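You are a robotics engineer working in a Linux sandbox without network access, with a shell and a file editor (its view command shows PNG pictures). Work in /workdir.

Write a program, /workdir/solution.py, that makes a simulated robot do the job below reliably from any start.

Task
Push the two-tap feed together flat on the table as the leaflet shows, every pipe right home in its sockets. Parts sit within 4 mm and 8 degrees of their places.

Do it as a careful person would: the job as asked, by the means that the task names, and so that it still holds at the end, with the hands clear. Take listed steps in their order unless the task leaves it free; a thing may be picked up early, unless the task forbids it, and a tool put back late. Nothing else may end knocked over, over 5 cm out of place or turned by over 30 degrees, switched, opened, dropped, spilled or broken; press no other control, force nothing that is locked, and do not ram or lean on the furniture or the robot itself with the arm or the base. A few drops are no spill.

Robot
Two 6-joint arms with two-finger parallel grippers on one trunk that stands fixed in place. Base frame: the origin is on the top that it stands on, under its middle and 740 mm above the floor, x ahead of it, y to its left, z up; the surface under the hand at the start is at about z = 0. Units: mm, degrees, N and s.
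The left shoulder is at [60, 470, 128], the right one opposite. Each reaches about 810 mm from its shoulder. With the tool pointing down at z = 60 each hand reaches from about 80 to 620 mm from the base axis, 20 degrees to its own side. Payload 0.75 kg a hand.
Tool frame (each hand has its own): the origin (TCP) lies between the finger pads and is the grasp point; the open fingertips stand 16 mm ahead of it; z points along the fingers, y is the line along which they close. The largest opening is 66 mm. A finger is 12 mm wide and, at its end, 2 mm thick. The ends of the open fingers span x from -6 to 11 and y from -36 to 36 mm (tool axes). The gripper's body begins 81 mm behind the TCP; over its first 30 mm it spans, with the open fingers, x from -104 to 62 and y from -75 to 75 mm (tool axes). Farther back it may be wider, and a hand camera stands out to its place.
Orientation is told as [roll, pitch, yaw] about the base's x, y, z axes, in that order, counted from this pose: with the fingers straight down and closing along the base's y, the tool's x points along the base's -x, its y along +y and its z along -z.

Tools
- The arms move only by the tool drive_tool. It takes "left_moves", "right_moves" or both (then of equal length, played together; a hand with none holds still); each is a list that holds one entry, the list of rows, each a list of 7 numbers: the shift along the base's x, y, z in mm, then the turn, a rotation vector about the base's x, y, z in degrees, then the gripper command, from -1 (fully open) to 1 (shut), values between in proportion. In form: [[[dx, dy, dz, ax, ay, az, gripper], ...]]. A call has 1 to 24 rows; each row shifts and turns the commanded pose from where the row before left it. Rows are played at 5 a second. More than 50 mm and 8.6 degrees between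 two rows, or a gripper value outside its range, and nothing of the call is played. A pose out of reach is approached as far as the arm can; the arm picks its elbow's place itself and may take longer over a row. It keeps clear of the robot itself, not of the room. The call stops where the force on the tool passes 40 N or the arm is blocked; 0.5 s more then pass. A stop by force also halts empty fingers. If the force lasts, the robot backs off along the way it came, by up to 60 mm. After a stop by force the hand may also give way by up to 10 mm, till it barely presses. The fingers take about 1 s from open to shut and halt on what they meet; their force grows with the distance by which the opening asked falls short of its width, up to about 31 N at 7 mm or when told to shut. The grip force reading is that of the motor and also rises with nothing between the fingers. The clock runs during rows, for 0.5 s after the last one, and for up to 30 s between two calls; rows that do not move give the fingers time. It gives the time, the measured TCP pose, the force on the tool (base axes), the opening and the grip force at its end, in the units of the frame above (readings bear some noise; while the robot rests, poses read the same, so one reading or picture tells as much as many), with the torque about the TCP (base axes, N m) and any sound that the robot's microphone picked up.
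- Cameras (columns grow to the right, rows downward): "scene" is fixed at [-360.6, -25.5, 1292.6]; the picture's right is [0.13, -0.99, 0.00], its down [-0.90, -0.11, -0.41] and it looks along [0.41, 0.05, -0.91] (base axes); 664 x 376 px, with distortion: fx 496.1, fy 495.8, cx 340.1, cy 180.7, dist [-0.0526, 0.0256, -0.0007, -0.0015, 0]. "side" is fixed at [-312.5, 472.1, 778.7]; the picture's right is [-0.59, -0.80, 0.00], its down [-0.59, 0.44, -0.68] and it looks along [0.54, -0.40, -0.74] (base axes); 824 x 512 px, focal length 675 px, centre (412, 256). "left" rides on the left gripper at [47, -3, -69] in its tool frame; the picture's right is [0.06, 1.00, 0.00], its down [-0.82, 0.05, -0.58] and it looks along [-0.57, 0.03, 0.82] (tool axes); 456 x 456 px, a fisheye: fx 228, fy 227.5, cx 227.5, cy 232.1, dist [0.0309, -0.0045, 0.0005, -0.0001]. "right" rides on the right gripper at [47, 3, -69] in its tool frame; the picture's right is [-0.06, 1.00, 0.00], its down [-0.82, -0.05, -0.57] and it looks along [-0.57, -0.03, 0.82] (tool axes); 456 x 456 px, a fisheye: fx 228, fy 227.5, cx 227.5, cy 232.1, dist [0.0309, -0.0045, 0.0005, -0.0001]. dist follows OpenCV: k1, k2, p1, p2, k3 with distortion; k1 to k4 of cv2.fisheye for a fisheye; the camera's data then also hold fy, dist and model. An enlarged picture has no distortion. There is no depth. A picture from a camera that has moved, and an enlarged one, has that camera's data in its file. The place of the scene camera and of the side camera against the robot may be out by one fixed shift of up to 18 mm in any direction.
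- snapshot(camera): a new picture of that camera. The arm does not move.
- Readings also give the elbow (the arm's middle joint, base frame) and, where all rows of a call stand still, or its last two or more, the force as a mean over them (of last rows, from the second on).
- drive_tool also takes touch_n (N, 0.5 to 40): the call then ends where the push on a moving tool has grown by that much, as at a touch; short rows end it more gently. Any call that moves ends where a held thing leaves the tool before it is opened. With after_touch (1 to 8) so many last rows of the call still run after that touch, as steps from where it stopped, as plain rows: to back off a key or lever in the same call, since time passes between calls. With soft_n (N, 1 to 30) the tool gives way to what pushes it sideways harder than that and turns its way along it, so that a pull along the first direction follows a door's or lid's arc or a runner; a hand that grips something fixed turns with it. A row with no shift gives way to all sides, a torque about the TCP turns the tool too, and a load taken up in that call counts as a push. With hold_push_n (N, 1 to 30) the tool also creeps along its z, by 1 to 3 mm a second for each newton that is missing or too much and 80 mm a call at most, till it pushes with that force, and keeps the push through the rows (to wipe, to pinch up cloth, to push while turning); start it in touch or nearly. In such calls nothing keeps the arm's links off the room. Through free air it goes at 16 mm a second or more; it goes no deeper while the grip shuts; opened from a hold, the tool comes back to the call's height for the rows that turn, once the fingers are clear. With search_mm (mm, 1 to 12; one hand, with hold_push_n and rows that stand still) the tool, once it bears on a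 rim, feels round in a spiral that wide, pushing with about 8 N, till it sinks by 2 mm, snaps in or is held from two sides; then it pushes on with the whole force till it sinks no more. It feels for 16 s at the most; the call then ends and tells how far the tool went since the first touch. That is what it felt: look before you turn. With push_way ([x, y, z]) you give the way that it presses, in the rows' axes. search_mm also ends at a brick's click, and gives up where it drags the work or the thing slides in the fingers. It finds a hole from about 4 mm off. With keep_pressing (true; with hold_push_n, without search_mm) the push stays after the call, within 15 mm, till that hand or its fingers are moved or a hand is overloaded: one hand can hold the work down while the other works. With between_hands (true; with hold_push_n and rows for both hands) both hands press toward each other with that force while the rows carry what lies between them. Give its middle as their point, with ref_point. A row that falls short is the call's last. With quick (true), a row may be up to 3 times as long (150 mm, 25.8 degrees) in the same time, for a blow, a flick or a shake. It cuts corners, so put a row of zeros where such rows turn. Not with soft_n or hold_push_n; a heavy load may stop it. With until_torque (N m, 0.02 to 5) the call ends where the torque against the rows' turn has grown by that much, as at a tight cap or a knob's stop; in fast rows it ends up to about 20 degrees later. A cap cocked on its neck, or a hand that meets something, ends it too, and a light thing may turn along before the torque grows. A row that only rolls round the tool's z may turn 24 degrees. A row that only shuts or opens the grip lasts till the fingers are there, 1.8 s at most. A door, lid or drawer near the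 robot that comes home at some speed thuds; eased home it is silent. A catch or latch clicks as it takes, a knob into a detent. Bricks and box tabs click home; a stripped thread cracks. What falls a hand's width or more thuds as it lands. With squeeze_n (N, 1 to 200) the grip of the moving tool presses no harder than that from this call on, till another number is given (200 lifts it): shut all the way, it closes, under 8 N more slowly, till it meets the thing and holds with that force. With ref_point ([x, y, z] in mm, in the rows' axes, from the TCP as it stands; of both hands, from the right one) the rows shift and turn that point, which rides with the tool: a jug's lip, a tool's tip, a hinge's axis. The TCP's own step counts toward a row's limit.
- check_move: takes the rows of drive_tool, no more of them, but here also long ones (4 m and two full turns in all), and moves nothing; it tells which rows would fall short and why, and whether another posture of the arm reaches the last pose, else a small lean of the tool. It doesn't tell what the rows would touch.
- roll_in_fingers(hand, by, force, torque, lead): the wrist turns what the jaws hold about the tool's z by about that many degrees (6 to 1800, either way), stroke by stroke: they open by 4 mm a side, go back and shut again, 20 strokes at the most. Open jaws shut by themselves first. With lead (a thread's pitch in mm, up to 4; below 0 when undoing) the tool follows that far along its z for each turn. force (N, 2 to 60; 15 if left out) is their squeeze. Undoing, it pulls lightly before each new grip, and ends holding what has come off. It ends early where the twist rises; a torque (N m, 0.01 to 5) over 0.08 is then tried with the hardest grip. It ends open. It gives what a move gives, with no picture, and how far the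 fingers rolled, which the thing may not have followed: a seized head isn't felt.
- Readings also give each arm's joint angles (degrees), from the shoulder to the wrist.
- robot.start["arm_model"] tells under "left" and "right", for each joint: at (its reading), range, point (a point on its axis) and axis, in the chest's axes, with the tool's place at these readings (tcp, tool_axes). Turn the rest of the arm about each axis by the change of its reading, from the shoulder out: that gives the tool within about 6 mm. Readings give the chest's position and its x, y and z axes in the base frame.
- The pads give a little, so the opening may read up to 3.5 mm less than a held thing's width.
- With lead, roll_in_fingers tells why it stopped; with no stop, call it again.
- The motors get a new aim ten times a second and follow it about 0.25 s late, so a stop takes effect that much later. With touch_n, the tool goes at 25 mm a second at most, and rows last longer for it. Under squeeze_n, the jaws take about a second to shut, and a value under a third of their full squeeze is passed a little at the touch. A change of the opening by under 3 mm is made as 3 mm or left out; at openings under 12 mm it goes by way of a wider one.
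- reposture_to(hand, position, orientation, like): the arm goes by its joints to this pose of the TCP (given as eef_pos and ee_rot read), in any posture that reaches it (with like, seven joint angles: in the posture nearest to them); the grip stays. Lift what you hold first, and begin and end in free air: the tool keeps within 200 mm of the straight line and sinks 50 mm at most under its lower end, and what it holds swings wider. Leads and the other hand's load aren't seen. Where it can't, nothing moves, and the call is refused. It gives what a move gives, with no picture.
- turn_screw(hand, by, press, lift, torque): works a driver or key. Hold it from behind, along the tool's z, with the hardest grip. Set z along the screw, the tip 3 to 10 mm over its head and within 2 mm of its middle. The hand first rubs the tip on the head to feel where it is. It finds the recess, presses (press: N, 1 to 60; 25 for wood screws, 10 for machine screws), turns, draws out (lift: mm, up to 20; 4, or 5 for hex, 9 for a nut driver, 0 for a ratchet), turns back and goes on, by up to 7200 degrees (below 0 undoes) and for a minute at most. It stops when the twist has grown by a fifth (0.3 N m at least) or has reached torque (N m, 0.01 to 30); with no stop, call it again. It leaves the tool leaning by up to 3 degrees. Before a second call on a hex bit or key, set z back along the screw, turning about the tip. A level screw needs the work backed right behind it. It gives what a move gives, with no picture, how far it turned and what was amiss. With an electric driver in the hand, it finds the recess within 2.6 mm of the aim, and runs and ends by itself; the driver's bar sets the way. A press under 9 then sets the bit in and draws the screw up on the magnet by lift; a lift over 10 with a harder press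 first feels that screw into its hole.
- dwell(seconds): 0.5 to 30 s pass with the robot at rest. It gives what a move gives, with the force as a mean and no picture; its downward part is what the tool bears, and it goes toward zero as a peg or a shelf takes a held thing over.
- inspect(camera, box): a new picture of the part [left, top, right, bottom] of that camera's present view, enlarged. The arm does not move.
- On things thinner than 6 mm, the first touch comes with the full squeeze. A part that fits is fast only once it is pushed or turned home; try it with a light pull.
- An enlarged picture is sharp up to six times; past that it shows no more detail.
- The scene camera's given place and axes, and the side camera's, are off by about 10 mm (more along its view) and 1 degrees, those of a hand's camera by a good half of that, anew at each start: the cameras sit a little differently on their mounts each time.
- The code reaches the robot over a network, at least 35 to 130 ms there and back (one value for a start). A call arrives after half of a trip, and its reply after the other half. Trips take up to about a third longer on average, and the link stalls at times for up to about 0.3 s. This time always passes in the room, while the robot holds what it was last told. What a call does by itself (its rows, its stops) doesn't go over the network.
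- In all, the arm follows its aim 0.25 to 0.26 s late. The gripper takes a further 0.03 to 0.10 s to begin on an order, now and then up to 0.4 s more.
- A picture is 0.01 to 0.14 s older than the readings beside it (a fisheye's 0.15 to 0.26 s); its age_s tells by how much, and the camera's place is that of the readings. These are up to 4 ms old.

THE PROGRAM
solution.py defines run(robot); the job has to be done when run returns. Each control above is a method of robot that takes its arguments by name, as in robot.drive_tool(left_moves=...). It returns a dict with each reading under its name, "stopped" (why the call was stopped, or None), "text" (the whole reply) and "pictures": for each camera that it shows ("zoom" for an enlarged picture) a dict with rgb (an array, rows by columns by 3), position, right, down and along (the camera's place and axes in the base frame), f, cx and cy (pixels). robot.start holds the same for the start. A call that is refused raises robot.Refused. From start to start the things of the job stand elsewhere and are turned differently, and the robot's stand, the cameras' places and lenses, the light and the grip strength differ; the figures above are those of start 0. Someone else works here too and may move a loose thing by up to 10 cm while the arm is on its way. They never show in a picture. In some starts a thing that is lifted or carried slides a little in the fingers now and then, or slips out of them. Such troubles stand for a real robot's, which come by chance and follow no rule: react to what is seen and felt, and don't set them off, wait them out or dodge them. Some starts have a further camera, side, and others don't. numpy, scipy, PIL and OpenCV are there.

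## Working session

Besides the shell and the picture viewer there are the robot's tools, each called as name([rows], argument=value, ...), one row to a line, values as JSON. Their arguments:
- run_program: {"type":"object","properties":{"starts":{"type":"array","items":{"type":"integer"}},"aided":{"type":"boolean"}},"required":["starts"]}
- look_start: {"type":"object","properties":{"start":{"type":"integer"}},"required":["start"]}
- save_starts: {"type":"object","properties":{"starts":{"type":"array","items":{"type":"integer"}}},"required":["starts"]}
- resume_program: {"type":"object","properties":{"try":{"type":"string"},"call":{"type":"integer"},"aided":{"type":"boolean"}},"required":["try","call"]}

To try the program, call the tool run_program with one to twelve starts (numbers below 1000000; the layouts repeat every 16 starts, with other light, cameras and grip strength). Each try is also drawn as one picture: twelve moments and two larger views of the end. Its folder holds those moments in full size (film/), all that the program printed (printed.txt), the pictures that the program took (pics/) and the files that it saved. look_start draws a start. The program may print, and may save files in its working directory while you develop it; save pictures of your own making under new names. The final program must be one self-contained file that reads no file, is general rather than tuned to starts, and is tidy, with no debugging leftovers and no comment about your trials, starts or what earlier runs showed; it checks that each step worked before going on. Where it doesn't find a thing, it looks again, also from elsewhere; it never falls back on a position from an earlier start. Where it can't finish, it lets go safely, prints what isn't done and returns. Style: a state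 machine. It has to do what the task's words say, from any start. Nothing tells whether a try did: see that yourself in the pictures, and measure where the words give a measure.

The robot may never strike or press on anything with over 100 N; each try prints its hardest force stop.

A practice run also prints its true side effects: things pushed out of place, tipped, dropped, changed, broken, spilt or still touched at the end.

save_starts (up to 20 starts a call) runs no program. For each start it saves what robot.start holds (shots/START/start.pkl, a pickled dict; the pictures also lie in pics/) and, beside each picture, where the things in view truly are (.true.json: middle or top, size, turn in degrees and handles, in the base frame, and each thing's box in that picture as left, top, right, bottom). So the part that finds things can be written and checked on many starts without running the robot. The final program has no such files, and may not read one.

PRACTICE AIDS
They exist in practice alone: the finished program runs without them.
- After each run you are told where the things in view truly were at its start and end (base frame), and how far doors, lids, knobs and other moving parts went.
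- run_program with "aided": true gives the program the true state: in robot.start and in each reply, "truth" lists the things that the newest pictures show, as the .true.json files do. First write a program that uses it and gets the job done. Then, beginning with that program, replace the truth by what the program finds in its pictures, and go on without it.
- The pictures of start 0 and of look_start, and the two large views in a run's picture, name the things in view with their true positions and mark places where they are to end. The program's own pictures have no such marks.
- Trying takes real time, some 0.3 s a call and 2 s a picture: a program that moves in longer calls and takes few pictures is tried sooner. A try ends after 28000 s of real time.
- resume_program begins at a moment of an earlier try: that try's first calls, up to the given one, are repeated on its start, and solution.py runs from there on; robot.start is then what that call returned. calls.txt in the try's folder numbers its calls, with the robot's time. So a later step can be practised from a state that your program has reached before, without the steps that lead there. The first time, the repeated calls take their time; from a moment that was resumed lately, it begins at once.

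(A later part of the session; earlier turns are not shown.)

```bash
cd /workdir && cat parts/90_job.py
```

```text
# ---------------------------------------------------------------- the job, as a state machine

VIEWS = np.array([(230, 200, 215, 180, 20), (200, 260, 190, 100, 25), (230, 200, 190, 0, 25),
                  (230, 130, 180, -50, 25), (200, 130, 170, -130, 25), (170, 230, 170, -150, 25)], float)
WIGGLE = [0.8 * toward(angle)[:2] for angle in range(0, 360, 90)]
MOST_OFFSET, MOST_SHORTFALL, MOST_SLIDE = 3.5, 2.6, 8.0
MOST_STATES, MOST_SETBACKS, MOST_ENTRIES, MOST_NUDGES = 400, 30, 3, 14


class Job:
    """Each state is a method that returns the next state. After a Setback the next state is `recover`."""

    def __init__(self, robot):
        self.rig = Rig(robot)
        self.map, self.planner, self.arms = self.rig.map, self.rig.planner, self.rig.arms
        self.steps = leaflet_steps()
        self.origin = self.step = self.part = self.grip = self.steady = self.goal = self.joint = self.mouth = None
        self.setbacks = self.tries = self.nudges = 0
        self.checked = False

    def run(self, state):
        for _ in range(MOST_STATES):
            try:
                state = state()
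            except Setback as setback:
                print("Setback:", setback)
                self.setbacks += 1
                state = self.recover
            if state is None or self.setbacks > MOST_SETBACKS:
                break
        self.finish()

    @property
    def waiting(self):
        return [step for step in self.steps if step.part is None]

    def decide(self):
        """Chooses what to do next from what the map shows."""
        if not all(arm.calibrated for arm in self.arms):
            return self.calibrate
        if self.map.leaflet is None:
            return self.survey
        if self.map.lost:
            return self.search
        self.locate_feed()
        if not self.waiting:
            return self.inspect
        self.step = step = self.waiting[0]
        grips = self.planner.fitting_grips(step, self.origin)
        options = [(self.planner.first_fit(grips, part, part.T), part)
                   for part in self.map.known if part.loose and part.shape is step.shape]
        if not options:
            raise Setback(f"there is no loose part for the {step.name}")
        self.grip, self.part = min(options, key=lambda option: (option[0] is None, -step.side * option[1].T[1, 3]))
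        self.goal = self.origin
        if self.in_the_way(20):
            return self.clear
        if self.grip is None:
            return self.relay
        return self.fetch if step.parent else self.carry

    def locate_feed(self):
        """The feed's frame is chosen freely at first; from the first joint on it is the tee's own."""
        tee = self.map.parts[0]
        if self.origin is None:
            self.origin = self.planner.choose_origin(self.steps)
        if self.map.joints:
            self.origin = flat(*tee.T[:2, 3], FITTING_RADIUS, heading(tee.T[:3, 0]))
        else:
            miss = difference(tee.T, self.origin)
            self.steps[0].part = tee if length(miss[:2]) < 7 and abs(miss[5]) < 4 else None

    def in_the_way(self, margin):
        zone, used = self.planner.zone(self.step, self.origin), (self.part, self.steps[0].part)
        return [part for part in self.map.known
                if part.loose and part not in used and gaps(part.balls, zone).min() < margin]

    def kept_free(self, steps):
        return np.vstack([NO_BALLS] + [self.planner.zone(step, self.origin) for step in steps])

    # ------------------------------------------------------------ finding things

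    def view(self, arm, view):
        x, y, z, facing, lean = view + self.planner.random.normal(0, 6, 5) * bool(self.setbacks)
        self.rig.travel(arm, arm.joints_to(frame((x, y * arm.side, z), tool_axes(facing * arm.side, lean))))

    def calibrate(self):
        """Finds where each camera sits on its hand."""
        shots = {arm: [] for arm in self.arms}
        for view in VIEWS:
            for arm in sorted(self.arms, key=lambda arm: -arm.side * arm.tool[1, 3]):
                self.view(arm, view)
                shots[arm].append(self.rig.shoot(arm))
        for arm in self.arms:
            mount = find_mount(arm, shots[arm])
            if mount is None:
                raise Setback(f"the {arm.name} fingertips were not found in the pictures")
            arm.mount, arm.calibrated = mount, True
        return self.decide

    def survey(self):
        """Finds the leaflet and the parts."""
        pictures = []
        for view in VIEWS[::-1]:
            for arm in self.arms:
                self.view(arm, view)
                pictures += self.rig.look(arm)
        self.map.leaflet = Leaflet.find(pictures)
        if self.map.leaflet is None:
            raise Setback("the leaflet was not found")
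        return self.decide

    def search(self):
        """Looks for a missing part round where it was last seen, and then farther and farther away."""
        part = self.map.lost[0]
        centre, spread = ((150, 0, 0), 150) if part.last_place is None else (part.last_place, 0)
        for attempt in range(14):
            point = centre + (spread + 20 * attempt) * self.planner.random.normal(size=3)
            self.rig.look_at(self.arms[int(point[1] < 0)], np.clip(point, -420, 420), 130)
            if part.local is not None:
                return self.decide
        raise Setback(f"a {part.shape.name} was not found")

    # ------------------------------------------------------------ moving loose parts

    def clear(self):
        """Plans to move a part out of the way, if it can be to where it is easy to take later."""
        for part in self.in_the_way(20):
            uses = [step for step in self.waiting if step.shape is part.shape and step.side * part.T[1, 3] >= 0]
            wishes = [(self.waiting, self.planner.fitting_grips(step, self.origin)) for step in uses[:1]]
            for steps, next_grips in wishes + [(self.waiting, None), ([self.step], None)]:
                plan = self.planner.transfer(part, self.kept_free(steps), part.T[:3, 3], next_grips)
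                if plan:
                    self.part, (self.grip, self.goal) = part, plan
                    return self.carry
        raise Setback(f"there is no room for the {self.step.name}")

    def relay(self):
        """Plans to move the next part to where it can be taken with the grip that fits it."""
        step = self.step
        near = (self.origin @ step.backed_off(60) if step.parent else self.origin)[:3, 3]
        plan = (self.planner.transfer(self.part, NO_BALLS, near, self.planner.fitting_grips(step, self.origin))
                or self.planner.transfer(self.part, placed(self.part.T, step.shape.balls), near))
        if not plan:
            raise Setback(f"the {step.name} cannot be taken where it lies")
        self.grip, self.goal = plan
        return self.carry

    def carry(self):
        """Moves a loose part to another place."""
        self.rig.rest(self.planner.other(self.grip.arm))
        self.rig.take(self.grip, self.part)
        self.rig.rise(self.grip.arm)
        self.rig.put(self.grip, self.goal)
        return self.decide

    # ------------------------------------------------------------ making a joint

    def aim(self, depth, aside=(0, 0)):
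        """The pushing hand's pose with the part in line with the joint and `depth` mm into it."""
        port = self.step.steady.part.T @ self.mouth
        axis = -port[:3, 0]
        across = unit(np.cross(EZ, axis))
        own = frame(port[:3, 3], np.column_stack([axis, across, np.cross(axis, across)])) @ frame((depth, *aside))
        return own @ inverse(self.part.local @ self.part.shape.ports[self.joint.port])

    def look_at_joint(self):
        """Measures the joint with both cameras, and notes where its mouth is against the steadied fitting."""
        for search in (SEARCH, WIDE_SEARCH):
            self.rig.look(self.grip.arm, self.steady.arm, search=search)
            if all(part.seen > 4 and part.agreement > 0.2 for part in (self.part, self.joint.parent)):
                self.mouth = inverse(self.step.steady.part.T) @ self.joint.frames()[1]
                return self.joint.state()
        raise Setback(f"the joint of the {self.step.name} is not clearly seen")

    def fetch(self):
        """Picks up the next part with the grip that will push it on, and brings it above its joint."""
        arm, step, part = self.grip.arm, self.step, self.part
        _, pushing, self.steady = self.planner.hands_for(step, self.origin)
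        self.rig.rest(self.steady.arm)
        self.rig.take(self.grip, part)
        if self.grip.port != step.port:
            part.local = part.local @ flat(0, 0, 0, 180)
        self.rig.rise(arm)
        self.joint, self.tries = Joint(part, step.port, step.parent.part, step.parent_port), 0
        self.rig.carry_to(arm, above(self.origin @ step.backed_off(step.depth + LEAD_IN) @ inverse(part.local)))
        slide = difference(inverse(part.local), pushing.T)
        if max(length(slide[:3]), length(slide[3:])) > MOST_SLIDE:
            raise Setback(f"the {step.name} has slid in the fingers")
        return self.hold

    def hold(self):
        """Steadies the feed with the other hand, and lowers the part before its joint."""
        part = self.step.steady.part
        if part.local is None or length(difference(part.T, self.origin @ self.step.steady.place)) > 20:
            raise Setback(f"the {part.shape.name} is not where it was")
        self.rig.take(self.steady, part)
        self.raise_mouth()
        if self.in_the_way(2):
            raise Setback(f"something lies in the way of the {self.step.name}")
        self.rig.reach(self.grip.arm, self.aim(-LEAD_IN), 3.0, 2)
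        return self.line_up

    def raise_mouth(self):
        """Lifts and tips the steadied fitting till a pipe's end is high enough for a fitting to go over it."""
        arm, height = self.steady.arm, 15 if self.part.shape.is_pipe else 21
        for _ in range(3):
            self.look_at_joint()
            port = self.joint.frames()[1]
            missing = min(height - port[2, 3], 7)
            if missing < 1.2:
                break
            tip = np.degrees(0.6 * missing / max((port - arm.tool)[:3, 3] @ port[:3, 0], 60))
            self.rig.reach(arm, stepped(arm.tool, np.r_[0.4 * missing * EZ, tip * np.cross(port[:3, 0], EZ)]), 1.2, 2)

    def line_up(self):
        """Brings the part in line with the joint, just short of it."""
        _, offset, turn = self.look_at_joint()
        for _ in range(4):
            if length(offset) > 15:
                break
            self.rig.reach(self.grip.arm, self.aim(-4), 1.4, 2, 5)
            _, offset, turn = self.look_at_joint()
            if length(offset) < 2.5 and length(turn) < 2:
                break
        if length(offset) > 5:
            raise Setback(f"the {self.step.name} does not come in line")
        return self.enter

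    def enter(self):
        """Wiggles the part in by a few millimetres. Heights are hard to see from above, so several are tried."""
        arm = self.grip.arm
        for height in (0, 0, -2, 2, -3.5):
            aside = np.array([0, height])
            self.rig.reach(arm, self.aim(-1.5, aside), 1.2, 2, 2)
            self.rig.press(arm, [self.aim(3.5, aside + wiggle) for wiggle in [0, *WIGGLE]] + [self.aim(6.5, aside)], 2)
            if self.look_at_joint()[0] > 3.2:
                return self.push
        self.tries += 1
        if self.tries == MOST_ENTRIES:
            raise Setback(f"the {self.step.name} does not go on")
        self.rig.reach(arm, self.aim(-8), 2.0, 2, 5)
        self.raise_mouth()
        return self.line_up

    def push(self):
        """Pushes the part home, and harder each time that the pictures show it short."""
        arm, step = self.grip.arm, self.step
        for beyond in (3.5, 4.5, 6):
            home = self.joint.state()[0] + step.shortfall(self.part)
            if step.shortfall(self.part) > 10:
                self.rig.reach(arm, self.aim(home - 7), tries=1, pace=5)
            self.rig.press(arm, [self.aim(home + beyond)], 3)
            self.rig.relax(arm, self.steady.arm)
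            self.look_at_joint()
            if step.shortfall(self.part) < 1.0:
                break
        if step.shortfall(self.part) > 4:
            raise Setback(f"the {step.name} does not go home")
        step.part, self.part.fitted, self.joint.parent.fitted = self.part, True, True
        self.map.joints.append(self.joint)
        return self.release

    def release(self):
        self.rig.let_go(self.grip.arm, self.steady.arm)
        self.rig.look(*self.arms)
        return self.decide

    # ------------------------------------------------------------ checking the finished feed

    @property
    def ends(self):
        """The steps whose parts can be seen whole: the fittings and the branch pipe."""
        return [step for step in self.steps if step.part and (not step.shape.is_pipe or step.side == 0)]

    def faults(self, margin=0.0):
        """The parts that are not home, or not in their places against the tee."""
        return [step for step in self.ends[1:] if step.shortfall(step.part) > MOST_SHORTFALL - margin
                or length((step.part.T - self.origin @ step.place)[:2, 3]) > MOST_OFFSET - margin]

    def correction(self, step):
        """The shift and turn that bring a part to its place in the frame that suits the whole feed best."""
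        places, spots = np.array([(end.place[:3, 3], end.part.T[:3, 3]) for end in self.ends]).transpose(1, 0, 2)
        a, b = places - places.mean(0), spots - spots.mean(0)
        R = rot(heading((np.sum(a * b), np.cross(a, b)[:, 2].sum())) * EZ)
        best = frame(spots.mean(0) - R @ places.mean(0), R)
        if step.parent and step.shortfall(step.part) > 1.2:
            axis = (best @ step.place @ step.shape.ports[step.port])[:3, 0]
            best = shifted(best, axis * (step.shortfall(step.part) - (best @ step.place - step.part.T)[:3, 3] @ axis))
        return difference(best @ step.place, step.part.T) * [1, 1, 0, 0, 0, 1]

    def misfit(self, step):
        """How far a part is from its place, its turn counted by what it does to the parts beyond."""
        miss = self.correction(step)
        return length(miss[:2]) + {TEE: 130, ELBOW: 25}.get(step.shape, 0) * np.radians(abs(miss[5]))

    def inspect(self):
        """Measures the whole feed, and chooses a part to nudge if anything is amiss."""
        for arm in self.arms:
            for x, y in ((115, -45), (30, 15)):
                self.rig.look_at(arm, apply(self.origin, (-x * arm.side, y, 0)), 90)
        self.locate_feed()
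        self.checked = True
        if not self.faults(0.8 * (1 - self.nudges / MOST_NUDGES)) or self.nudges == MOST_NUDGES:
            return None
        self.step = max(self.ends, key=self.misfit)
        return self.nudge

    def nudge(self):
        """Takes hold of a fitted part and moves it to its place."""
        self.nudges, self.checked, step = self.nudges + 1, False, self.step
        _, pushing, steady = self.planner.hands_for(step if step.parent else self.steps[-1], self.origin)
        self.part, self.grip = step.part, pushing if step.parent else steady
        arm = self.grip.arm
        self.rig.rest(self.planner.other(arm))
        self.rig.take(self.grip, self.part)
        for _ in range(3):
            self.rig.look(arm)
            if self.misfit(step) < 1.2:
                break
            self.rig.reach(arm, stepped(self.part.T, self.correction(step)) @ inverse(self.part.local), tries=1, pace=3)
        self.rig.let_go(arm)
        return self.decide

    # ------------------------------------------------------------ setbacks and the end

    def recover(self):
        """Draws a part back out of an unfinished joint, frees both hands and lifts them."""
        carrier = self.grip.arm if self.grip and self.grip.arm.held and not self.part.fitted else None
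        if carrier and self.joint and self.joint.part is self.part and self.joint.parent.local is not None:
            depth, offset, _ = self.joint.state()
            if depth > -5 and length(offset) < 10:
                back = -(depth + LEAD_IN) * self.joint.frames()[0][:3, 0]
                self.rig.reach(carrier, shifted(carrier.tool, back), 3.0, 2, 5)
        self.joint = None
        for arm in self.arms:
            if arm is not carrier and arm.grip > -1:
                self.rig.open_fingers(arm)
            if arm.tool[2, 3] < 55:
                self.rig.rise(arm)
        return self.lay_down if carrier else self.decide

    def lay_down(self):
        """Puts the part that is still in the hand on a free place."""
        plan = (self.planner.find_place(self.part, [self.grip], self.kept_free(self.waiting), self.part.T[:3, 3])
                or self.planner.find_place(self.part, [self.grip], NO_BALLS, self.part.T[:3, 3]))
        if not plan:
            raise Setback(f"there is no place for the {self.part.shape.name}")
        self.rig.rest(self.planner.other(self.grip.arm))
        self.rig.put(*plan)
        return self.decide

    def finish(self):
        """Leaves the hands empty and clear, and tells what is not done."""
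        for _ in range(3):
            try:
                if self.recover() == self.lay_down:
                    self.lay_down()
                for arm in self.arms:
                    self.rig.rest(arm)
                break
            except Setback as setback:
                print("Setback:", setback)
        undone = [f"the {step.name} is not fitted" for step in self.waiting]
        if self.checked:
            undone += [f"the {step.name} is not right in its place" for step in self.faults()]
        elif not undone:
            undone = ["the feed has not been measured"]
        print("Not done: " + "; ".join(undone) if undone else "The feed is together.")


def run(robot):
    job = Job(robot)
    job.run(job.decide)
```

```bash
cd /workdir && cat parts/10_geometry.py parts/20_kinematics.py parts/30_shapes.py parts/50_arm.py parts/80_rig.py
```

```text
import copy
import itertools

import cv2
import numpy as np
from scipy.ndimage import gaussian_filter1d

# ---------------------------------------------------------------- geometry (mm, degrees)

EX, EY, EZ = np.eye(3)
NO_BALLS = np.zeros((0, 4))


def rot(vector):
    return cv2.Rodrigues(np.radians(np.asarray(vector, float)))[0]


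def rotvec(R):
    return np.degrees(cv2.Rodrigues(np.ascontiguousarray(R))[0].ravel())


def frame(position=(0, 0, 0), R=np.eye(3)):
    T = np.eye(4)
    T[:3, :3], T[:3, 3] = R, position
    return T


def flat(x, y, z, yaw):
    return frame((x, y, z), rot(yaw * EZ))


def inverse(T):
    return frame(-T[:3, :3].T @ T[:3, 3], T[:3, :3].T)


def apply(T, points):
    return np.asarray(points, float) @ T[:3, :3].T + T[:3, 3]


def shifted(T, by):
    return frame(T[:3, 3] + by, T[:3, :3])


def stepped(T, step):
    """T after a shift and a turn about its own origin, both along the base's axes."""
    return frame(T[:3, 3] + step[:3], rot(step[3:]) @ T[:3, :3])


def difference(A, B):
    """The step that takes frame B to frame A."""
    return np.r_[A[:3, 3] - B[:3, 3], rotvec(A[:3, :3] @ B[:3, :3].T)]


def length(v):
    return np.sqrt(np.sum(np.square(v), axis=-1))


def unit(v):
    return v / np.maximum(length(v), 1e-9)[..., None]


def heading(v):
    return float(np.degrees(np.arctan2(v[1], v[0])))


def toward(angle):
    return rot(angle * EZ)[:, 0]


def wrap(angle, period=360):
    return (angle + period / 2) % period - period / 2


def gaps(balls, others):
    """Surface distances between two sets of balls, each row x, y, z, radius."""
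    return length(balls[:, None, :3] - others[:, :3]) - balls[:, 3:] - others[:, 3]


def placed(T, balls):
    return np.c_[apply(T, balls[:, :3]), balls[:, 3]]


# ---------------------------------------------------------------- kinematics and the robot's bulk

UPPER_ARM, FOREARM, HAND = np.array([59.55, 0, 300]), 300.0, 200.0
FLANGE_TO_TOOL = np.array([[0, 0, 1.0], [0, 1, 0], [-1, 0, 0]])
JOINT_RANGE = np.array([[-170, 170], [-95, 56], [12, 165], [-120, 120], [9, 120], [-169, 169]])
FULL_OPENING, PAD_X = 66.0, 3.5
FINGER_BALLS = np.array([[PAD_X, *ball] for ball in
                         [(1, 11, 5), (2, 3, 7), (3, -8, 10), (5, -22, 14), (8, -40, 19), (14, -60, 24)]])
PALM_BALLS = np.array([[x, y, -93, 17] for x in (-9, 9) for y in (-62, -40, -14, 14, 40, 62)]
                      + [[53, 0, -76, 13], [36, 0, -92, 13], [-45, 0, -115, 20], [-82, 0, -104, 30],
                         [0, 0, -130, 34], [0, 0, -165, 34], [0, 0, -200, 40]], float)


def shoulder(side):
    return np.array([60, 470 * side, 128.0])


def tool_axes(facing, lean):
    """The camera's side of the hand looks toward `facing`; the fingers point that way by `lean`."""
    return rot(facing * EZ) @ rot(-lean * EY) @ np.diag([1.0, -1, -1])


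def forward(side, q):
    """The tool's frame and the elbow at the joint angles q."""
    waist = rot(-side * q[0] * EZ)
    elbow = shoulder(side) + waist @ rot(q[1] * EY) @ UPPER_ARM
    forearm = waist @ rot((q[1] + q[2] - 90) * EY)
    flange = forearm @ rot(-side * q[3] * EX) @ rot(q[4] * EY) @ rot(-side * q[5] * EX)
    return frame(elbow + FOREARM * forearm[:, 0] + HAND * flange[:, 0], flange @ FLANGE_TO_TOOL), elbow


def joints_for(side, T):
    """Joint angles that put the tool at T, or as near to it as the arm stretches."""
    wrist = T[:3, 3] - HAND * T[:3, 2] - shoulder(side)
    out, span, upper = length(wrist[:2]), length(wrist), length(UPPER_ARM)
    cosine = np.clip((upper ** 2 + span ** 2 - FOREARM ** 2) / (2 * upper * span), -1, 1)
    rise = np.arctan2(wrist[2], out) + np.arccos(cosine)
    second = 90 - np.degrees(rise + np.arctan2(UPPER_ARM[0], UPPER_ARM[2]))
    pitch = -heading((out - upper * np.cos(rise), wrist[2] - upper * np.sin(rise)))
    M = (rot(heading(wrist) * EZ) @ rot(pitch * EY)).T @ T[:3, :3] @ FLANGE_TO_TOOL.T
    return np.array([-side * heading(wrist), second, pitch - second + 90,
                     -side * heading((-M[2, 0], M[1, 0])),
                     np.degrees(np.arccos(np.clip(M[0, 0], -1, 1))),
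                     -side * heading((M[0, 2], M[0, 1]))])


def arm_balls(T, elbow, opening):
    """Balls that cover fingers, hand and forearm, in that order."""
    finger = FINGER_BALLS + [0, opening / 2, 0, 0]
    hand = placed(T, np.vstack([finger, finger * [1, -1, 1, 1], PALM_BALLS]))
    forearm = np.linspace(hand[-1, :3], elbow, 7)[1:]
    return np.vstack([hand, np.c_[forearm, np.full(6, 45.0)]])


# ---------------------------------------------------------------- the parts and the leaflet's plan

PIPE_RADIUS, FITTING_RADIUS, BORE_RADIUS = 13.0, 16.0, 13.3
TABLE, GREY, BRASS, PAPER, HIDDEN = range(5)


class Shape:
    """A kind of part, made of level tubes. A port is the frame of an open end, x pointing out."""

    def __init__(self, name, radius):
        self.name, self.radius, self.is_pipe = name, radius, radius == PIPE_RADIUS
        self.ports, self.depths, self.tubes = [], [], np.zeros((0, 8))
        self.sides, self.rims = np.zeros((0, 8)), np.zeros((0, 14))
        self.balls = NO_BALLS

    def tube(self, start, end, colour=GREY, thinner=0.0, overlap=0.0):
        span, radius = length(end - start), self.radius - thinner
        axis, count = (end - start) / span, max(1, round(span / 2.5))
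        along = np.linspace(start, end, 2 * count + 1)[1::2]
        self.tubes = np.vstack([self.tubes, [*(start - overlap * axis), *(end + overlap * axis), radius, colour]])
        self.sides = np.vstack([self.sides, np.c_[along, np.tile([*axis, radius, colour], (count, 1))]])
        inside = np.linspace(start, end, 2 + int(span / 10))
        self.balls = np.vstack([self.balls, np.c_[inside, np.full(len(inside), radius)]])
        return self

    def rim(self, port, back, radius, slopes, colour=GREY, crease=False):
        """A round edge between two faces whose normals lean outward by `slopes`."""
        turn = np.radians(np.arange(5, 360, 10))[:, None]
        axis, out = port[:3, 0], np.cos(turn) * port[:3, 1] + np.sin(turn) * EZ
        normals = [np.cos(slope) * out + np.sin(slope) * axis for slope in np.radians(slopes)]
        rows = np.c_[port[:3, 3] - back * axis + radius * out, np.cross(axis, out), np.hstack(normals),
                     np.tile([colour, crease], (len(out), 1))]
        self.rims = np.vstack([self.rims, rows])
        return self

    def end(self, port, chamfer, colour=GREY, thinner=0.0):
        self.rim(port, chamfer, self.radius - thinner, (0, 45), colour)
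        return self.rim(port, 0, self.radius - thinner - chamfer, (45, 90), colour)

    def opening(self, distance, angle, depth=0.0):
        port = flat(*distance * toward(angle), angle)
        self.ports.append(port)
        self.depths.append(depth)
        if self.is_pipe:
            return self.end(port, 1.2)
        return self.end(port, 0.6).rim(port, 0, BORE_RADIUS, (90, 90), crease=True)

    def outline(self, eye):
        """Points, tangents, outward normals, colours and crease flags of the edges seen from `eye`."""
        axis, radius = self.sides[:, 3:6], self.sides[:, 6:7]
        sight = eye - self.sides[:, :3]
        sight -= axis * np.sum(sight * axis, 1, keepdims=True)
        cosine = np.minimum(radius / np.maximum(length(sight), 1e-6)[:, None], 1)
        across = np.sqrt(1 - cosine ** 2) * np.cross(axis, unit(sight))
        normals = np.vstack([cosine * unit(sight) + across, cosine * unit(sight) - across])
        sides = np.vstack([self.sides, self.sides])
        sight = unit(eye - self.rims[:, :3])
        first, second = np.sum(sight * self.rims[:, 6:9], 1), np.sum(sight * self.rims[:, 9:12], 1)
        rims = self.rims[np.where(self.rims[:, 13] > 0, first > 0.2, first * second < 0)]
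        outward = unit(np.cross(rims[:, 3:6], eye - rims[:, :3]))
        outward *= np.sign(np.sum(outward * (rims[:, 6:9] + rims[:, 9:12]), 1, keepdims=True))
        return (np.vstack([sides[:, :3] + sides[:, 6:7] * normals, rims[:, :3]]),
                np.vstack([sides[:, 3:6], rims[:, 3:6]]), np.vstack([normals, outward]),
                np.r_[sides[:, 7], rims[:, 12]], np.r_[np.zeros(len(sides)), rims[:, 13]] > 0)

    def hits(self, T, eye, rays, swell=0.0):
        """How far each ray from `eye` runs before it meets each tube of this shape placed at T."""
        start, end = self.tubes[:, :3], self.tubes[:, 3:6]
        axis, offset, rays = unit(end - start), apply(inverse(T), eye) - start, rays @ T[:3, :3]
        along, slope = np.sum(offset * axis, 1), rays @ axis.T + 1e-12
        a, b = np.maximum(1 - slope ** 2, 1e-9), rays @ offset.T - slope * along
        square = b * b - a * (length(offset) ** 2 - along ** 2 - (self.tubes[:, 6] + swell) ** 2)
        root = np.sqrt(np.maximum(square, 0))
        caps = (-swell - along) / slope, (length(end - start) + swell - along) / slope
        enter = np.maximum((-b - root) / a, np.minimum(*caps))
        leave = np.minimum((-b + root) / a, np.maximum(*caps))
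        return np.where((square > 0) & (enter < leave) & (leave > 0), enter, np.inf)

    def hit(self, T, eye, rays, swell=0.0):
        return self.hits(T, eye, rays, swell).min(1)


def pipe_shape(name, span):
    body = (span / 2 - 1.2) * EX
    return Shape(name, PIPE_RADIUS).tube(-body, body).opening(span / 2, 0).opening(span / 2, 180)


def elbow_shape(bend=16.5):
    shape = Shape("elbow", FITTING_RADIUS).tube(bend * EX, 46.4 * EX).tube(bend * EY, 46.4 * EY)
    arc = [bend * (EX + EY + toward(angle)) for angle in np.linspace(180, 270, 9)]
    for start, end in zip(arc, arc[1:]):
        shape.tube(start, end, overlap=1.6)
    return shape.opening(47, 0, 29).opening(47, 90, 29)


LONG_PIPE, SHORT_PIPE, ELBOW = pipe_shape("long pipe", 100), pipe_shape("short pipe", 70), elbow_shape()
TEE = (Shape("tee", FITTING_RADIUS).tube(-45.4 * EX, 45.4 * EX).tube(0 * EY, 46.4 * EY)
       .opening(46, 0, 28).opening(46, 180, 28).opening(47, 90, 29))
SOCKET = (Shape("socket", FITTING_RADIUS).tube(-23.4 * EX, 9 * EX).tube(9 * EX, 23 * EX, BRASS, 0.3)
          .opening(24, 180, 22.8).end(frame(24 * EX), 1.0, BRASS, 0.3)
          .rim(frame(9 * EX), 0, FITTING_RADIUS, (0, 0), crease=True))
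KIT = {TEE: 1, LONG_PIPE: 2, ELBOW: 2, SHORT_PIPE: 3, SOCKET: 2}


# ---------------------------------------------------------------- an arm

DEAD_BAND = np.array([0.15, 0.6, 0.34, 0.15, 0.12, 0.15])
BAND_GAIN = np.array([0.08, 0.2, 0.1, 0, 0, 0])


class Arm:
    """One arm. Its true pose is the read one, corrected by `errors`: six joint offsets, a shift and a tilt."""

    def __init__(self, name, index, start):
        self.name, self.side, self.slots = name, 1 - 2 * index, slice(12 * index, 12 * index + 12)
        self.errors, self.held, self.grip = np.zeros(12), None, -1.0
        self.read(start)
        self.given_mount = inverse(forward(self.side, self.joints)[0]) @ camera_frame(start["pictures"][name])
        self.mount, self.calibrated, self.last_seen = self.given_mount, False, self.tool
        self.command, self.sag, self.band = self.joints, np.zeros(6), DEAD_BAND
        self.way = self.turned = np.zeros(6)

    def read(self, reply):
        roll, pitch, yaw = reply[self.name + "_ee_rot"]
        axes = rot(yaw * EZ) @ rot(pitch * EY) @ rot(roll * EX) @ np.diag([-1.0, 1, -1])
        self.joints = joints_for(self.side, frame(reply[self.name + "_eef_pos"], axes))
        self.opening = reply[self.name + "_grip_width"]

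    def read_picture(self, shot):
        self.joints = joints_for(self.side, camera_frame(shot) @ inverse(self.given_mount))

    def tool_at(self, joints, errors=None):
        errors = self.errors if errors is None else errors
        T = forward(self.side, joints + errors[:6])[0]
        return frame(T[:3, 3] + errors[6:9], T[:3, :3] @ rot(errors[9:]))

    @property
    def tool(self):
        return self.tool_at(self.joints)

    def joints_to(self, T):
        """The readings at which the tool truly stands at T."""
        bare = frame(T[:3, 3] - self.errors[6:9], T[:3, :3] @ rot(-self.errors[9:]))
        return joints_for(self.side, bare) - self.errors[:6]

    def balls(self, joints=None, opening=None):
        joints = self.joints if joints is None else joints
        return arm_balls(self.tool_at(joints), forward(self.side, joints)[1], opening or self.opening)

    def open_to(self, opening):
        self.grip = 1 - 2 * opening / FULL_OPENING

    def still(self):
        return [0.0] * 6 + [self.grip]

    def rows_to(self, command):
        step = difference(*(forward(self.side, q)[0] for q in (command, self.command)))
        count, self.command = int(max(length(step[:3]) / 48, length(step[3:]) / 8.3)) + 1, command
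        return [(step / count).tolist() + [self.grip]] * count

    def rows(self, path, pace):
        """Rows that lead the readings along a path of joint angles, ahead of them by the joints' friction."""
        rows, here = [], self.joints
        for target in path:
            change = difference(*(forward(self.side, q)[0] for q in (target, here)))
            count = int(max(length(change[:3]) / pace, length(change[3:]) / 7, np.abs(target - here).max() / 7)) + 1
            way = np.sign(target - here) * (np.abs(target - here) > 0.05)
            self.turned = way * (way * self.way < 0) * (length(change) < 14)
            self.way = np.where(way, way, self.way)
            for here in np.linspace(here, np.where(way, target, here), count + 1)[1:]:
                rows += self.rows_to(here - self.sag + self.band * way)
            rows.append(self.still())
        return rows + [self.still()] * 2 + self.rows_to(here - self.sag)

    def learn(self):
        """Takes the sag from where a move has ended, and the friction from how a short move back has missed."""
        miss = self.joints - self.command - self.sag
        self.sag = self.sag + miss
        self.band = np.clip(self.band - BAND_GAIN * self.turned * miss.clip(-0.4, 0.4), 0.4 * DEAD_BAND, 1.5 * DEAD_BAND)


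# ---------------------------------------------------------------- moving, looking, taking and letting go

class Rig:
    """Moves the arms and looks through their cameras, keeping the map up to date."""

    def __init__(self, robot):
        self.robot = robot
        self.arms = [Arm(name, index, robot.start) for index, name in enumerate(("left", "right"))]
        self.map = Map(self.arms)
        self.planner = Planner(self.map)

    def play(self, rows, **options):
        """Plays each given arm's rows, all together."""
        count = max(map(len, rows.values()))
        rows = {arm: own + [arm.still()] * (count - len(own)) for arm, own in rows.items()}
        for first in range(0, count, 24):
            try:
                reply = self.robot.drive_tool(**options, **{arm.name + "_moves": [own[first:first + 24]]
                                                            for arm, own in rows.items()})
                trouble = reply["stopped"] or next((key for key in reply if "out of reach" in key), None)
            except self.robot.Refused as refusal:
                reply, trouble = self.robot.dwell(seconds=0.5), refusal
            for arm in self.arms:
                arm.read(reply)
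                if arm.held and arm.opening < 2 * arm.held.shape.radius - 8:
                    trouble = f"the {arm.held.shape.name} has left the {arm.name} hand"
                    self.map.lose(arm.held)
            if trouble:
                for arm in rows:
                    arm.command = arm.joints
                raise Setback(f"a move was cut short: {trouble}")

    def follow(self, arm, path, pace):
        self.play({arm: arm.rows(path, pace)})
        arm.learn()

    def travel(self, arm, joints):
        if np.abs(joints - arm.joints).max() > 1:
            self.follow(arm, self.planner.route(arm, joints), 35)

    def rest(self, arm):
        if np.abs(resting(arm) - arm.joints).max() > 4:
            self.travel(arm, resting(arm))

    def reach(self, arm, T, tolerance=1.5, tries=3, pace=18):
        """Goes straight to T, in several tries if need be; returns by how much it is still missed."""
        for _ in range(tries):
            self.follow(arm, [arm.joints_to(T)], pace)
            miss = difference(T, arm.tool)
            miss = max(length(miss[:3]), length(miss[3:]))
            if miss < tolerance or miss > 15:
                break
        return miss

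    def press(self, arm, poses, pace):
        """Leads the tool through poses that it may be kept from; the push grows only with the way that is left."""
        self.play({arm: arm.rows([arm.joints_to(T) for T in poses], pace)})

    def relax(self, *arms):
        """Takes the strain out of arms that have been pushing."""
        self.play({arm: arm.rows_to(arm.joints - arm.sag) for arm in arms})

    def shoot(self, arm):
        shot = self.robot.snapshot(camera=arm.name)["pictures"][arm.name]
        arm.read_picture(shot)
        return shot

    def look(self, *arms, search=SEARCH):
        pictures = [Picture(self.shoot(arm), arm) for arm in arms]
        self.map.observe(pictures, search=search)
        return pictures

    def look_at(self, arm, point, height):
        """Looks down on a point of the table, if the arm can get there."""
        joints = self.planner.view_of(arm, point, height)
        if joints is not None:
            self.rest(self.planner.other(arm))
            self.travel(arm, joints)
            self.look(arm)

    def take(self, grip, part):
        """Makes sure from above that a part is still there, and shuts the fingers on it."""
        arm, name, planned = grip.arm, part.shape.name, part.T
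        arm.open_to(grip.opening)
        for height in (HOVER, HOVER - 15):
            self.travel(arm, arm.joints_to(above(part.T @ grip.T, height)))
            self.look(arm)
            if part.local is None or length(difference(part.T, planned)) > 20:
                raise Setback(f"the {name} is not where it was")
            if part.seen > 15 and part.agreement > 0.3:
                break
        else:
            raise Setback(f"the {name} is not clearly seen")
        if part.loose and not self.planner.can_take(grip, part.T, self.planner.obstacles(arm, [part]), -3):
            raise Setback(f"there is no room for the fingers round the {name}")
        self.planner.shunned.append((arm, part.T @ grip.T))
        if self.reach(arm, above(part.T @ grip.T, 32), 4.0, 2) > 12 or self.reach(arm, part.T @ grip.T) > 4:
            raise Setback(f"the fingers did not get down to the {name}")
        self.planner.shunned.pop()
        arm.open_to(0)
        self.play({arm: [arm.still()]})
        if abs(arm.opening + 1.2 - 2 * part.shape.radius) > 2.8:
            raise Setback(f"the fingers missed the {name}")
        self.map.attach(part, arm)

    def rise(self, *arms):
        self.play({arm: arm.rows([arm.joints_to(above(arm.tool))], 18) for arm in arms})
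        for arm in arms:
            arm.learn()

    def open_fingers(self, arm):
        """Eases the grip on a fitted part first, so that a push that is left does not flick it out of its joint."""
        if arm.held and arm.held.fitted:
            for squeeze in (4, 1):
                self.play({arm: [arm.still()]}, squeeze_n=squeeze)
        part, arm.held = arm.held, None
        arm.open_to(np.clip(arm.opening + 16, 46, FULL_OPENING))
        if part:
            self.map.lay(part, part.T, 3.0)
        self.play({arm: [arm.still()]}, squeeze_n=200)

    def let_go(self, *arms):
        for arm in arms:
            self.open_fingers(arm)
        self.rise(*arms)

    def carry_to(self, arm, T):
        """Takes what an arm holds through the air, and looks whether it has slid in the fingers."""
        self.travel(arm, arm.joints_to(T))
        self.map.blur(arm.held, [3, 0, 2, 0, 3, 0])
        self.look(arm)

    def put(self, grip, T):
        """Lays what an arm holds on the table at T."""
        arm, part, pose = grip.arm, grip.arm.held, T @ grip.T
        self.carry_to(arm, above(pose))
        balls = placed(pose @ part.local, part.shape.balls)
        lowest = (balls[:, 2] - balls[:, 3]).min()
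        pose = shifted(pose, np.r_[(T - pose @ part.local)[:2, 3], max(-0.5 - lowest, -3)])
        if gaps(placed(T, part.shape.balls), self.planner.obstacles(arm)).min() < 5:
            raise Setback(f"the place for the {part.shape.name} is not free")
        self.reach(arm, above(pose, 15), tries=1)
        self.reach(arm, pose, 2.5, 2)
        self.let_go(arm)
        self.look(arm)
```

```bash
cd /workdir && cat parts/60_map.py
```

```text
# ---------------------------------------------------------------- what is known of the table

SEARCH = ((8, False), (5, False), (2.5, False), (1.2, True), (0.7, True))
WIDE_SEARCH = ((18, False), (14, False), (10, False), *SEARCH)


def twist_about(point):
    """Turns a shift and a turn about `point` into the same motion about the base's origin."""
    return np.block([[np.eye(3), np.radians(np.cross(np.eye(3), point))], [np.zeros((3, 3)), np.eye(3)]])


def levers(points, directions):
    """How far points move along their directions for each unit of a motion about the base's origin."""
    return np.c_[directions, np.radians(np.cross(points, directions))]


class Part:
    """One part. `local` is its pose on the table, or in the hand of the arm that holds it; None if unknown."""

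    def __init__(self, shape, index):
        self.shape, self.slots = shape, slice(24 + 6 * index, 30 + 6 * index)
        self.local, self.arm, self.fitted = None, None, False
        self.seen, self.agreement, self.last_place = 0, 0.0, None

    @property
    def T(self):
        return self.arm.tool @ self.local if self.arm else self.local

    @property
    def balls(self):
        return placed(self.T, self.shape.balls)

    @property
    def loose(self):
        return self.local is not None and not self.arm and not self.fitted


class Joint:
    """A port of a part that goes into, or over, a port of a part that is already in the feed."""

    def __init__(self, part, port, parent, parent_port):
        self.part, self.port, self.parent, self.parent_port = part, port, parent, parent_port

    @property
    def home(self):
        return self.part.shape.depths[self.port] + self.parent.shape.depths[self.parent_port]

    def frames(self):
        return self.part.T @ self.part.shape.ports[self.port], self.parent.T @ self.parent.shape.ports[self.parent_port]

    def state(self):
        """Depth, then the part's sideways offset and its turn against the parent's port (base axes)."""
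        own, other = self.frames()
        axis, offset = (own if self.parent.shape.is_pipe else other)[:3, 0], own[:3, 3] - other[:3, 3]
        return (offset @ unit(own[:3, 0] - other[:3, 0]), offset - (offset @ axis) * axis,
                np.degrees(np.cross(own[:3, 0], other[:3, 0])))


class Map:
    """The parts' poses and the arms' errors, estimated together from the hand cameras' pictures."""

    def __init__(self, arms):
        self.arms, self.joints, self.leaflet = arms, [], None
        shapes = [shape for shape, count in KIT.items() for _ in range(count)]
        self.parts = [Part(shape, index) for index, shape in enumerate(shapes)]
        arm_spread = [1.2, 0.5, 0.5, 2.5, 2, 2.5, 5, 2.5, 1.5, 0.6, 0.6, 0.4]
        self.covariance = np.diag(np.square(arm_spread * 2 + [1.0] * 6 * len(shapes)))
        self.jumps, self.stir = np.zeros(len(self.covariance)), 0.0

    @property
    def known(self):
        return [part for part in self.parts if part.local is not None]

    @property
    def lost(self):
        return [part for part in self.parts if part.local is None]

    def blur(self, item, spread):
        self.covariance[item.slots, item.slots] += np.diag(np.square(spread))

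    def reset(self, part, local, spread):
        part.local = local
        self.covariance[part.slots], self.covariance[:, part.slots] = 0, 0
        self.blur(part, spread)

    def lay(self, part, T, spread=15.0):
        """Notes that a part lies flat on the table at about T."""
        part.arm, height = None, FITTING_RADIUS if part.fitted else part.shape.radius
        self.stir += 1.5 * part.fitted
        self.reset(part, flat(*T[:2, 3], height, heading(T[:3, 0])), [spread, spread, 0.1, 0.1, 0.1, spread])

    def attach(self, part, arm):
        """Notes that the fingers have shut on a part, which centres it between them."""
        local = inverse(arm.tool) @ part.T
        legs = [local @ port for port in part.shape.ports]
        leg = min(legs, key=lambda port: abs(port[1, 3]) + 20 * abs(port[1, 0]) + 0.1 * length(port[:3, 3]))
        axis = leg[:3, 0]
        contact = leg[:3, 3] + axis * (([PAD_X, 0, 7] - leg[:3, 3]) @ axis)
        turn = rot(np.degrees(np.cross(axis, unit(axis * [1, 0, 1]))))
        local = frame(contact * [1, 0, 1], turn) @ frame(-contact) @ local
        part.arm, arm.held = arm, part
        self.stir += 1.0 * part.fitted
        self.reset(part, local, [1.0, 1.0, 1.0, 1.0, 1.0, 1.0])

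    def lose(self, part):
        if part.arm:
            part.last_place, part.arm.held = part.T[:3, 3], None
        part.local = part.arm = None

    def hidden(self, eye, rays):
        """Which rays meet the robot itself or the leaflet."""
        met = self.leaflet.meets(eye, rays) if self.leaflet else np.zeros(len(rays), bool)
        for arm in self.arms:
            met |= meets_fingers(eye, rays, arm.tool, arm.opening)
            if length(apply(arm.tool, arm.mount[:3, 3]) - eye) > 20:
                met |= meets_balls(eye, rays, arm.balls()[2 * len(FINGER_BALLS) - 1:])
        return met | meets_balls(eye, rays, MAST_BALLS[:12]) | meets_balls(eye, rays, COLUMN_BALLS)

    @staticmethod
    def neighbours(part, poses):
        return [(other.shape, T) for other, T in poses.items()
                if other is not part and length(T[:3, 3] - poses[part][:3, 3]) < 150]

    def edges(self, picture, part, poses):
        return picture.edges(part.shape, poses[part], self.neighbours(part, poses), self.hidden)

    def in_view(self, picture, poses):
        margin = 60 * picture.focal[0] / picture.eye[2]
        return [part for part, T in poses.items() if length(T[:3, 3] - picture.eye) < 2.5 * picture.eye[2] + 60
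                and np.all(np.abs(picture.project(T[:3, 3]) - np.array(picture.light.shape[::-1]) / 2)
                           < np.array(picture.light.shape[::-1]) / 2 + margin)]

    def observe(self, pictures, search):
        """Brings the map up to date with new pictures."""
        self.let_time_pass()
        newcomers = []
        for picture in pictures:
            picture.classify(self.hidden)
            newcomers += self.reconcile(picture)
        self.adjust(pictures, search)
        if self.find_slides(pictures):
            self.adjust(pictures, search)
        for part in self.known:
            part.last_place = part.T[:3, 3]
        for picture in pictures:
            poses = {part: part.T for part in self.known}
            for part in self.in_view(picture, poses):
                near = length(part.T[:3, 3] - picture.eye) < 1.7 * picture.eye[2]
                if part.loose and near and (picture.support(self.edges(picture, part, poses))[1] < 0.55
                                            or part in newcomers and part.agreement < 0.4):
                    self.lose(part)

    def find_slides(self, pictures):
        """Edges say little of how far a straight part has slid in the fingers or out of its joint; labels do."""
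        poses, shifts, found = {part: part.T for part in self.known}, np.arange(-30, 31, 2), False
        for part, T in poses.items():
            if (part.shape.is_pipe or part.shape is SOCKET) and not part.loose \
                    and not any(joint.parent is part for joint in self.joints):
                slid = [T @ frame(shift * EX) for shift in shifts]
                scores = np.zeros(len(shifts)) + sum(
                    picture.likeness(part.shape, slid, self.neighbours(part, poses)) for picture in pictures
                    if length(T[:3, 3] - picture.eye) < 1.5 * picture.eye[2] + 20)
                scores -= 0.4 * np.abs(shifts)
                if scores.max() > scores[shifts == 0] + 2.5:
                    part.local, found = part.local @ frame(shifts[scores.argmax()] * EX), True
                    self.blur(part, [3, 3, 1, 1, 1, 1])
        return found

    def let_time_pass(self):
        stir, self.stir = self.stir, 0.4
        for arm in self.arms:
            moved = difference(arm.tool, arm.last_seen)
            if arm.held and arm.held.fitted:
                stir += length(arm.held.T[:3, 3] - arm.held.last_place)
            travel = min(length(moved[:3]) + 2 * length(moved[3:]), 100) + (15 if arm.held else 0)
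            self.blur(arm, [0] * 6 + [0.1 + 0.008 * travel] * 3 + [0.02 + 0.002 * travel] * 3)
            arm.last_seen = arm.tool
        for part in self.known:
            self.blur(part, [0.2, 0.2, 0, 0, 0, 0.2] if part.loose else
                      [0.5, 0.1, 0.3, 0.1, 0.4, 0.1] if part.arm else [stir] * 3 + [0.3 + 0.3 * stir] * 3)

    def reconcile(self, picture):
        """Finds loose parts that are not where the map has them; returns those that it has entered anew."""
        poses = {part: part.T for part in self.known}
        sure = [part for part in self.known if not part.loose]
        for part in self.in_view(picture, poses):
            count, inside, outside = picture.support(self.edges(picture, part, poses))
            if part.loose and count and min(inside, outside) > 0.9:
                sure.append(part)
        newcomers = []
        for _, shape, T in picture.strangers([(part.shape, poses[part]) for part in sure]):
            rivals = [part for part in self.parts if part.shape is shape and part not in sure]
            distances = [45 if part.local is None else length(part.T[:3, 3] - T[:3, 3]) for part in rivals]
            if min(distances, default=np.inf) > 150:
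                continue
            part = rivals[int(np.argmin(distances))]
            sure.append(part)
            for other in self.known:
                if other not in sure and gaps(other.balls, placed(T, shape.balls)).min() < -18:
                    self.lose(other)
            if part.local is not None:
                if shape.is_pipe and T[:3, 0] @ part.T[:3, 0] < 0:
                    T = T @ flat(0, 0, 0, 180)
                jump = difference(T, part.T)
                J = levers(np.tile(T[:3, 3], (2, 1)), np.eye(3)[:2]) @ (self.motion(part) - self.motion(picture.arm))
                if abs(jump[5]) < 15 and length(jump[:3]) < 4 + 3 * np.sqrt(np.trace(J @ self.covariance @ J.T)):
                    part.local = T
                    self.jumps[part.slots] += jump
                    continue
            self.lay(part, T)
            newcomers.append(part)
        return newcomers

    def motion(self, item):
        """How an arm's hand or a part moves, about the base's origin, with each of the unknowns."""
        J = np.zeros((6, len(self.covariance)))
        if isinstance(item, Arm):
            tool = item.tool
            steps = [difference(item.tool_at(item.joints, item.errors + step), tool) for step in 0.1 * np.eye(12)]
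            J[:, item.slots] = twist_about(tool[:3, 3]) @ np.transpose(steps) / 0.1
        elif item.arm:
            J += self.motion(item.arm)
            J[:, item.slots] = twist_about(item.T[:3, 3]) @ np.kron(np.eye(2), item.arm.tool[:3, :3])
        else:
            J[:, item.slots] = twist_about(item.T[:3, 3])
        return J

    def ties(self, motions):
        """Weighted equations for what is known without looking: joints are coaxial, the feed lies flat."""
        equations = [np.zeros((0, len(self.covariance) + 1))]
        for joint in self.joints:
            depth, offset, turn = joint.state()
            own, other = joint.frames()
            port = own if joint.part.shape.is_pipe else other
            axes = own[:3, :3].T
            rows = np.vstack([levers(np.tile(port[:3, 3], (3, 1)), axes), np.c_[np.zeros((2, 3)), axes[1:]]])
            wanted = np.r_[joint.home - depth, -axes[1:] @ offset, -axes[1:] @ turn]
            equations.append(np.c_[rows @ (motions[joint.part] - motions[joint.parent]), wanted]
                             / np.array([[0.8 if depth > joint.home else 8], [0.5], [0.5], [1.2], [1.2]]))
        lifted = any(arm.held and arm.held.fitted for arm in self.arms)
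        for part in self.known:
            if part.fitted and not lifted:
                ends = apply(part.T, [port[:3, 3] for port in part.shape.ports] + [np.zeros(3)])
                rows = levers(ends, np.tile(EZ, (len(ends), 1))) @ motions[part]
                equations.append(np.c_[rows, FITTING_RADIUS - ends[:, 2]] / (2.0 if part.shape.is_pipe else 0.4))
            if part.fitted and len(part.shape.ports) < 3 and part.shape is not ELBOW and not part.arm:
                equations.append(np.r_[np.r_[np.zeros(3), part.T[:3, 0]] @ motions[part], 0][None])
        return np.vstack(equations)

    def adjust(self, pictures, search):
        """Moves parts and hands till the parts' outlines lie on the edges in the pictures."""
        size, prior = len(self.covariance), np.linalg.inv(self.covariance)
        away, self.jumps = self.jumps, np.zeros(size)
        for reach, sharp in [(0, False)] * bool(self.joints) + list(search):
            motions = {item: self.motion(item) for item in self.arms + self.known}
            poses, blocks = {part: part.T for part in self.known}, []
            for picture in pictures if reach else ():
                picture.update_pose()
                for part in self.in_view(picture, poses):
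                    edges = self.edges(picture, part, poses)
                    if len(edges["point"]) >= 8:
                        J = levers(edges["point"], edges["normal"]) @ (motions[part] - motions[picture.arm])
                        blocks.append((part, J, edges["scale"], *picture.offsets(edges, reach, sharp)))
            ties = self.ties(motions)
            base, pull = prior + ties[:, :-1].T @ ties[:, :-1], ties[:, :-1].T @ ties[:, -1] - prior @ away
            step, biases = np.zeros(size), [0.0] * len(blocks)
            for lenience in (4, 2, 1, 1):
                H, g, fits = base.copy(), pull.copy(), []
                for index, (part, J, scale, offsets, clear) in enumerate(blocks):
                    noise = np.hypot(0.5 / scale, 0.1) if sharp else np.hypot(1 / scale, 0.5)
                    miss = (offsets - J @ step - biases[index]) / np.maximum(0.7 * noise, reach * (0.15 if sharp else 0.3))
                    weights = clear / (1 + (miss / lenience) ** 2) ** 2 / (2 * noise) ** 2
                    shared = weights / (weights.sum() + (0.4 * noise.mean()) ** -2)
                    biases[index] = shared @ (offsets - J @ step)
                    weighted = (J - shared @ J).T * weights
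                    H, g = H + weighted @ J, g + weighted @ offsets
                    fits.append((part, (np.abs(miss) < 2) & (clear > 0.15)))
                step = np.linalg.solve(H, g)
            away += step
            for arm in self.arms:
                arm.errors = arm.errors + step[arm.slots]
            for part in self.known:
                part.local = stepped(part.local, step[part.slots])
        self.covariance = np.linalg.inv(H)
        for picture in pictures:
            picture.update_pose()
        for part in self.parts:
            good = np.concatenate([[]] + [good for other, good in fits if other is part])
            part.seen, part.agreement = good.sum(), good.sum() / max(len(good), 1)
```

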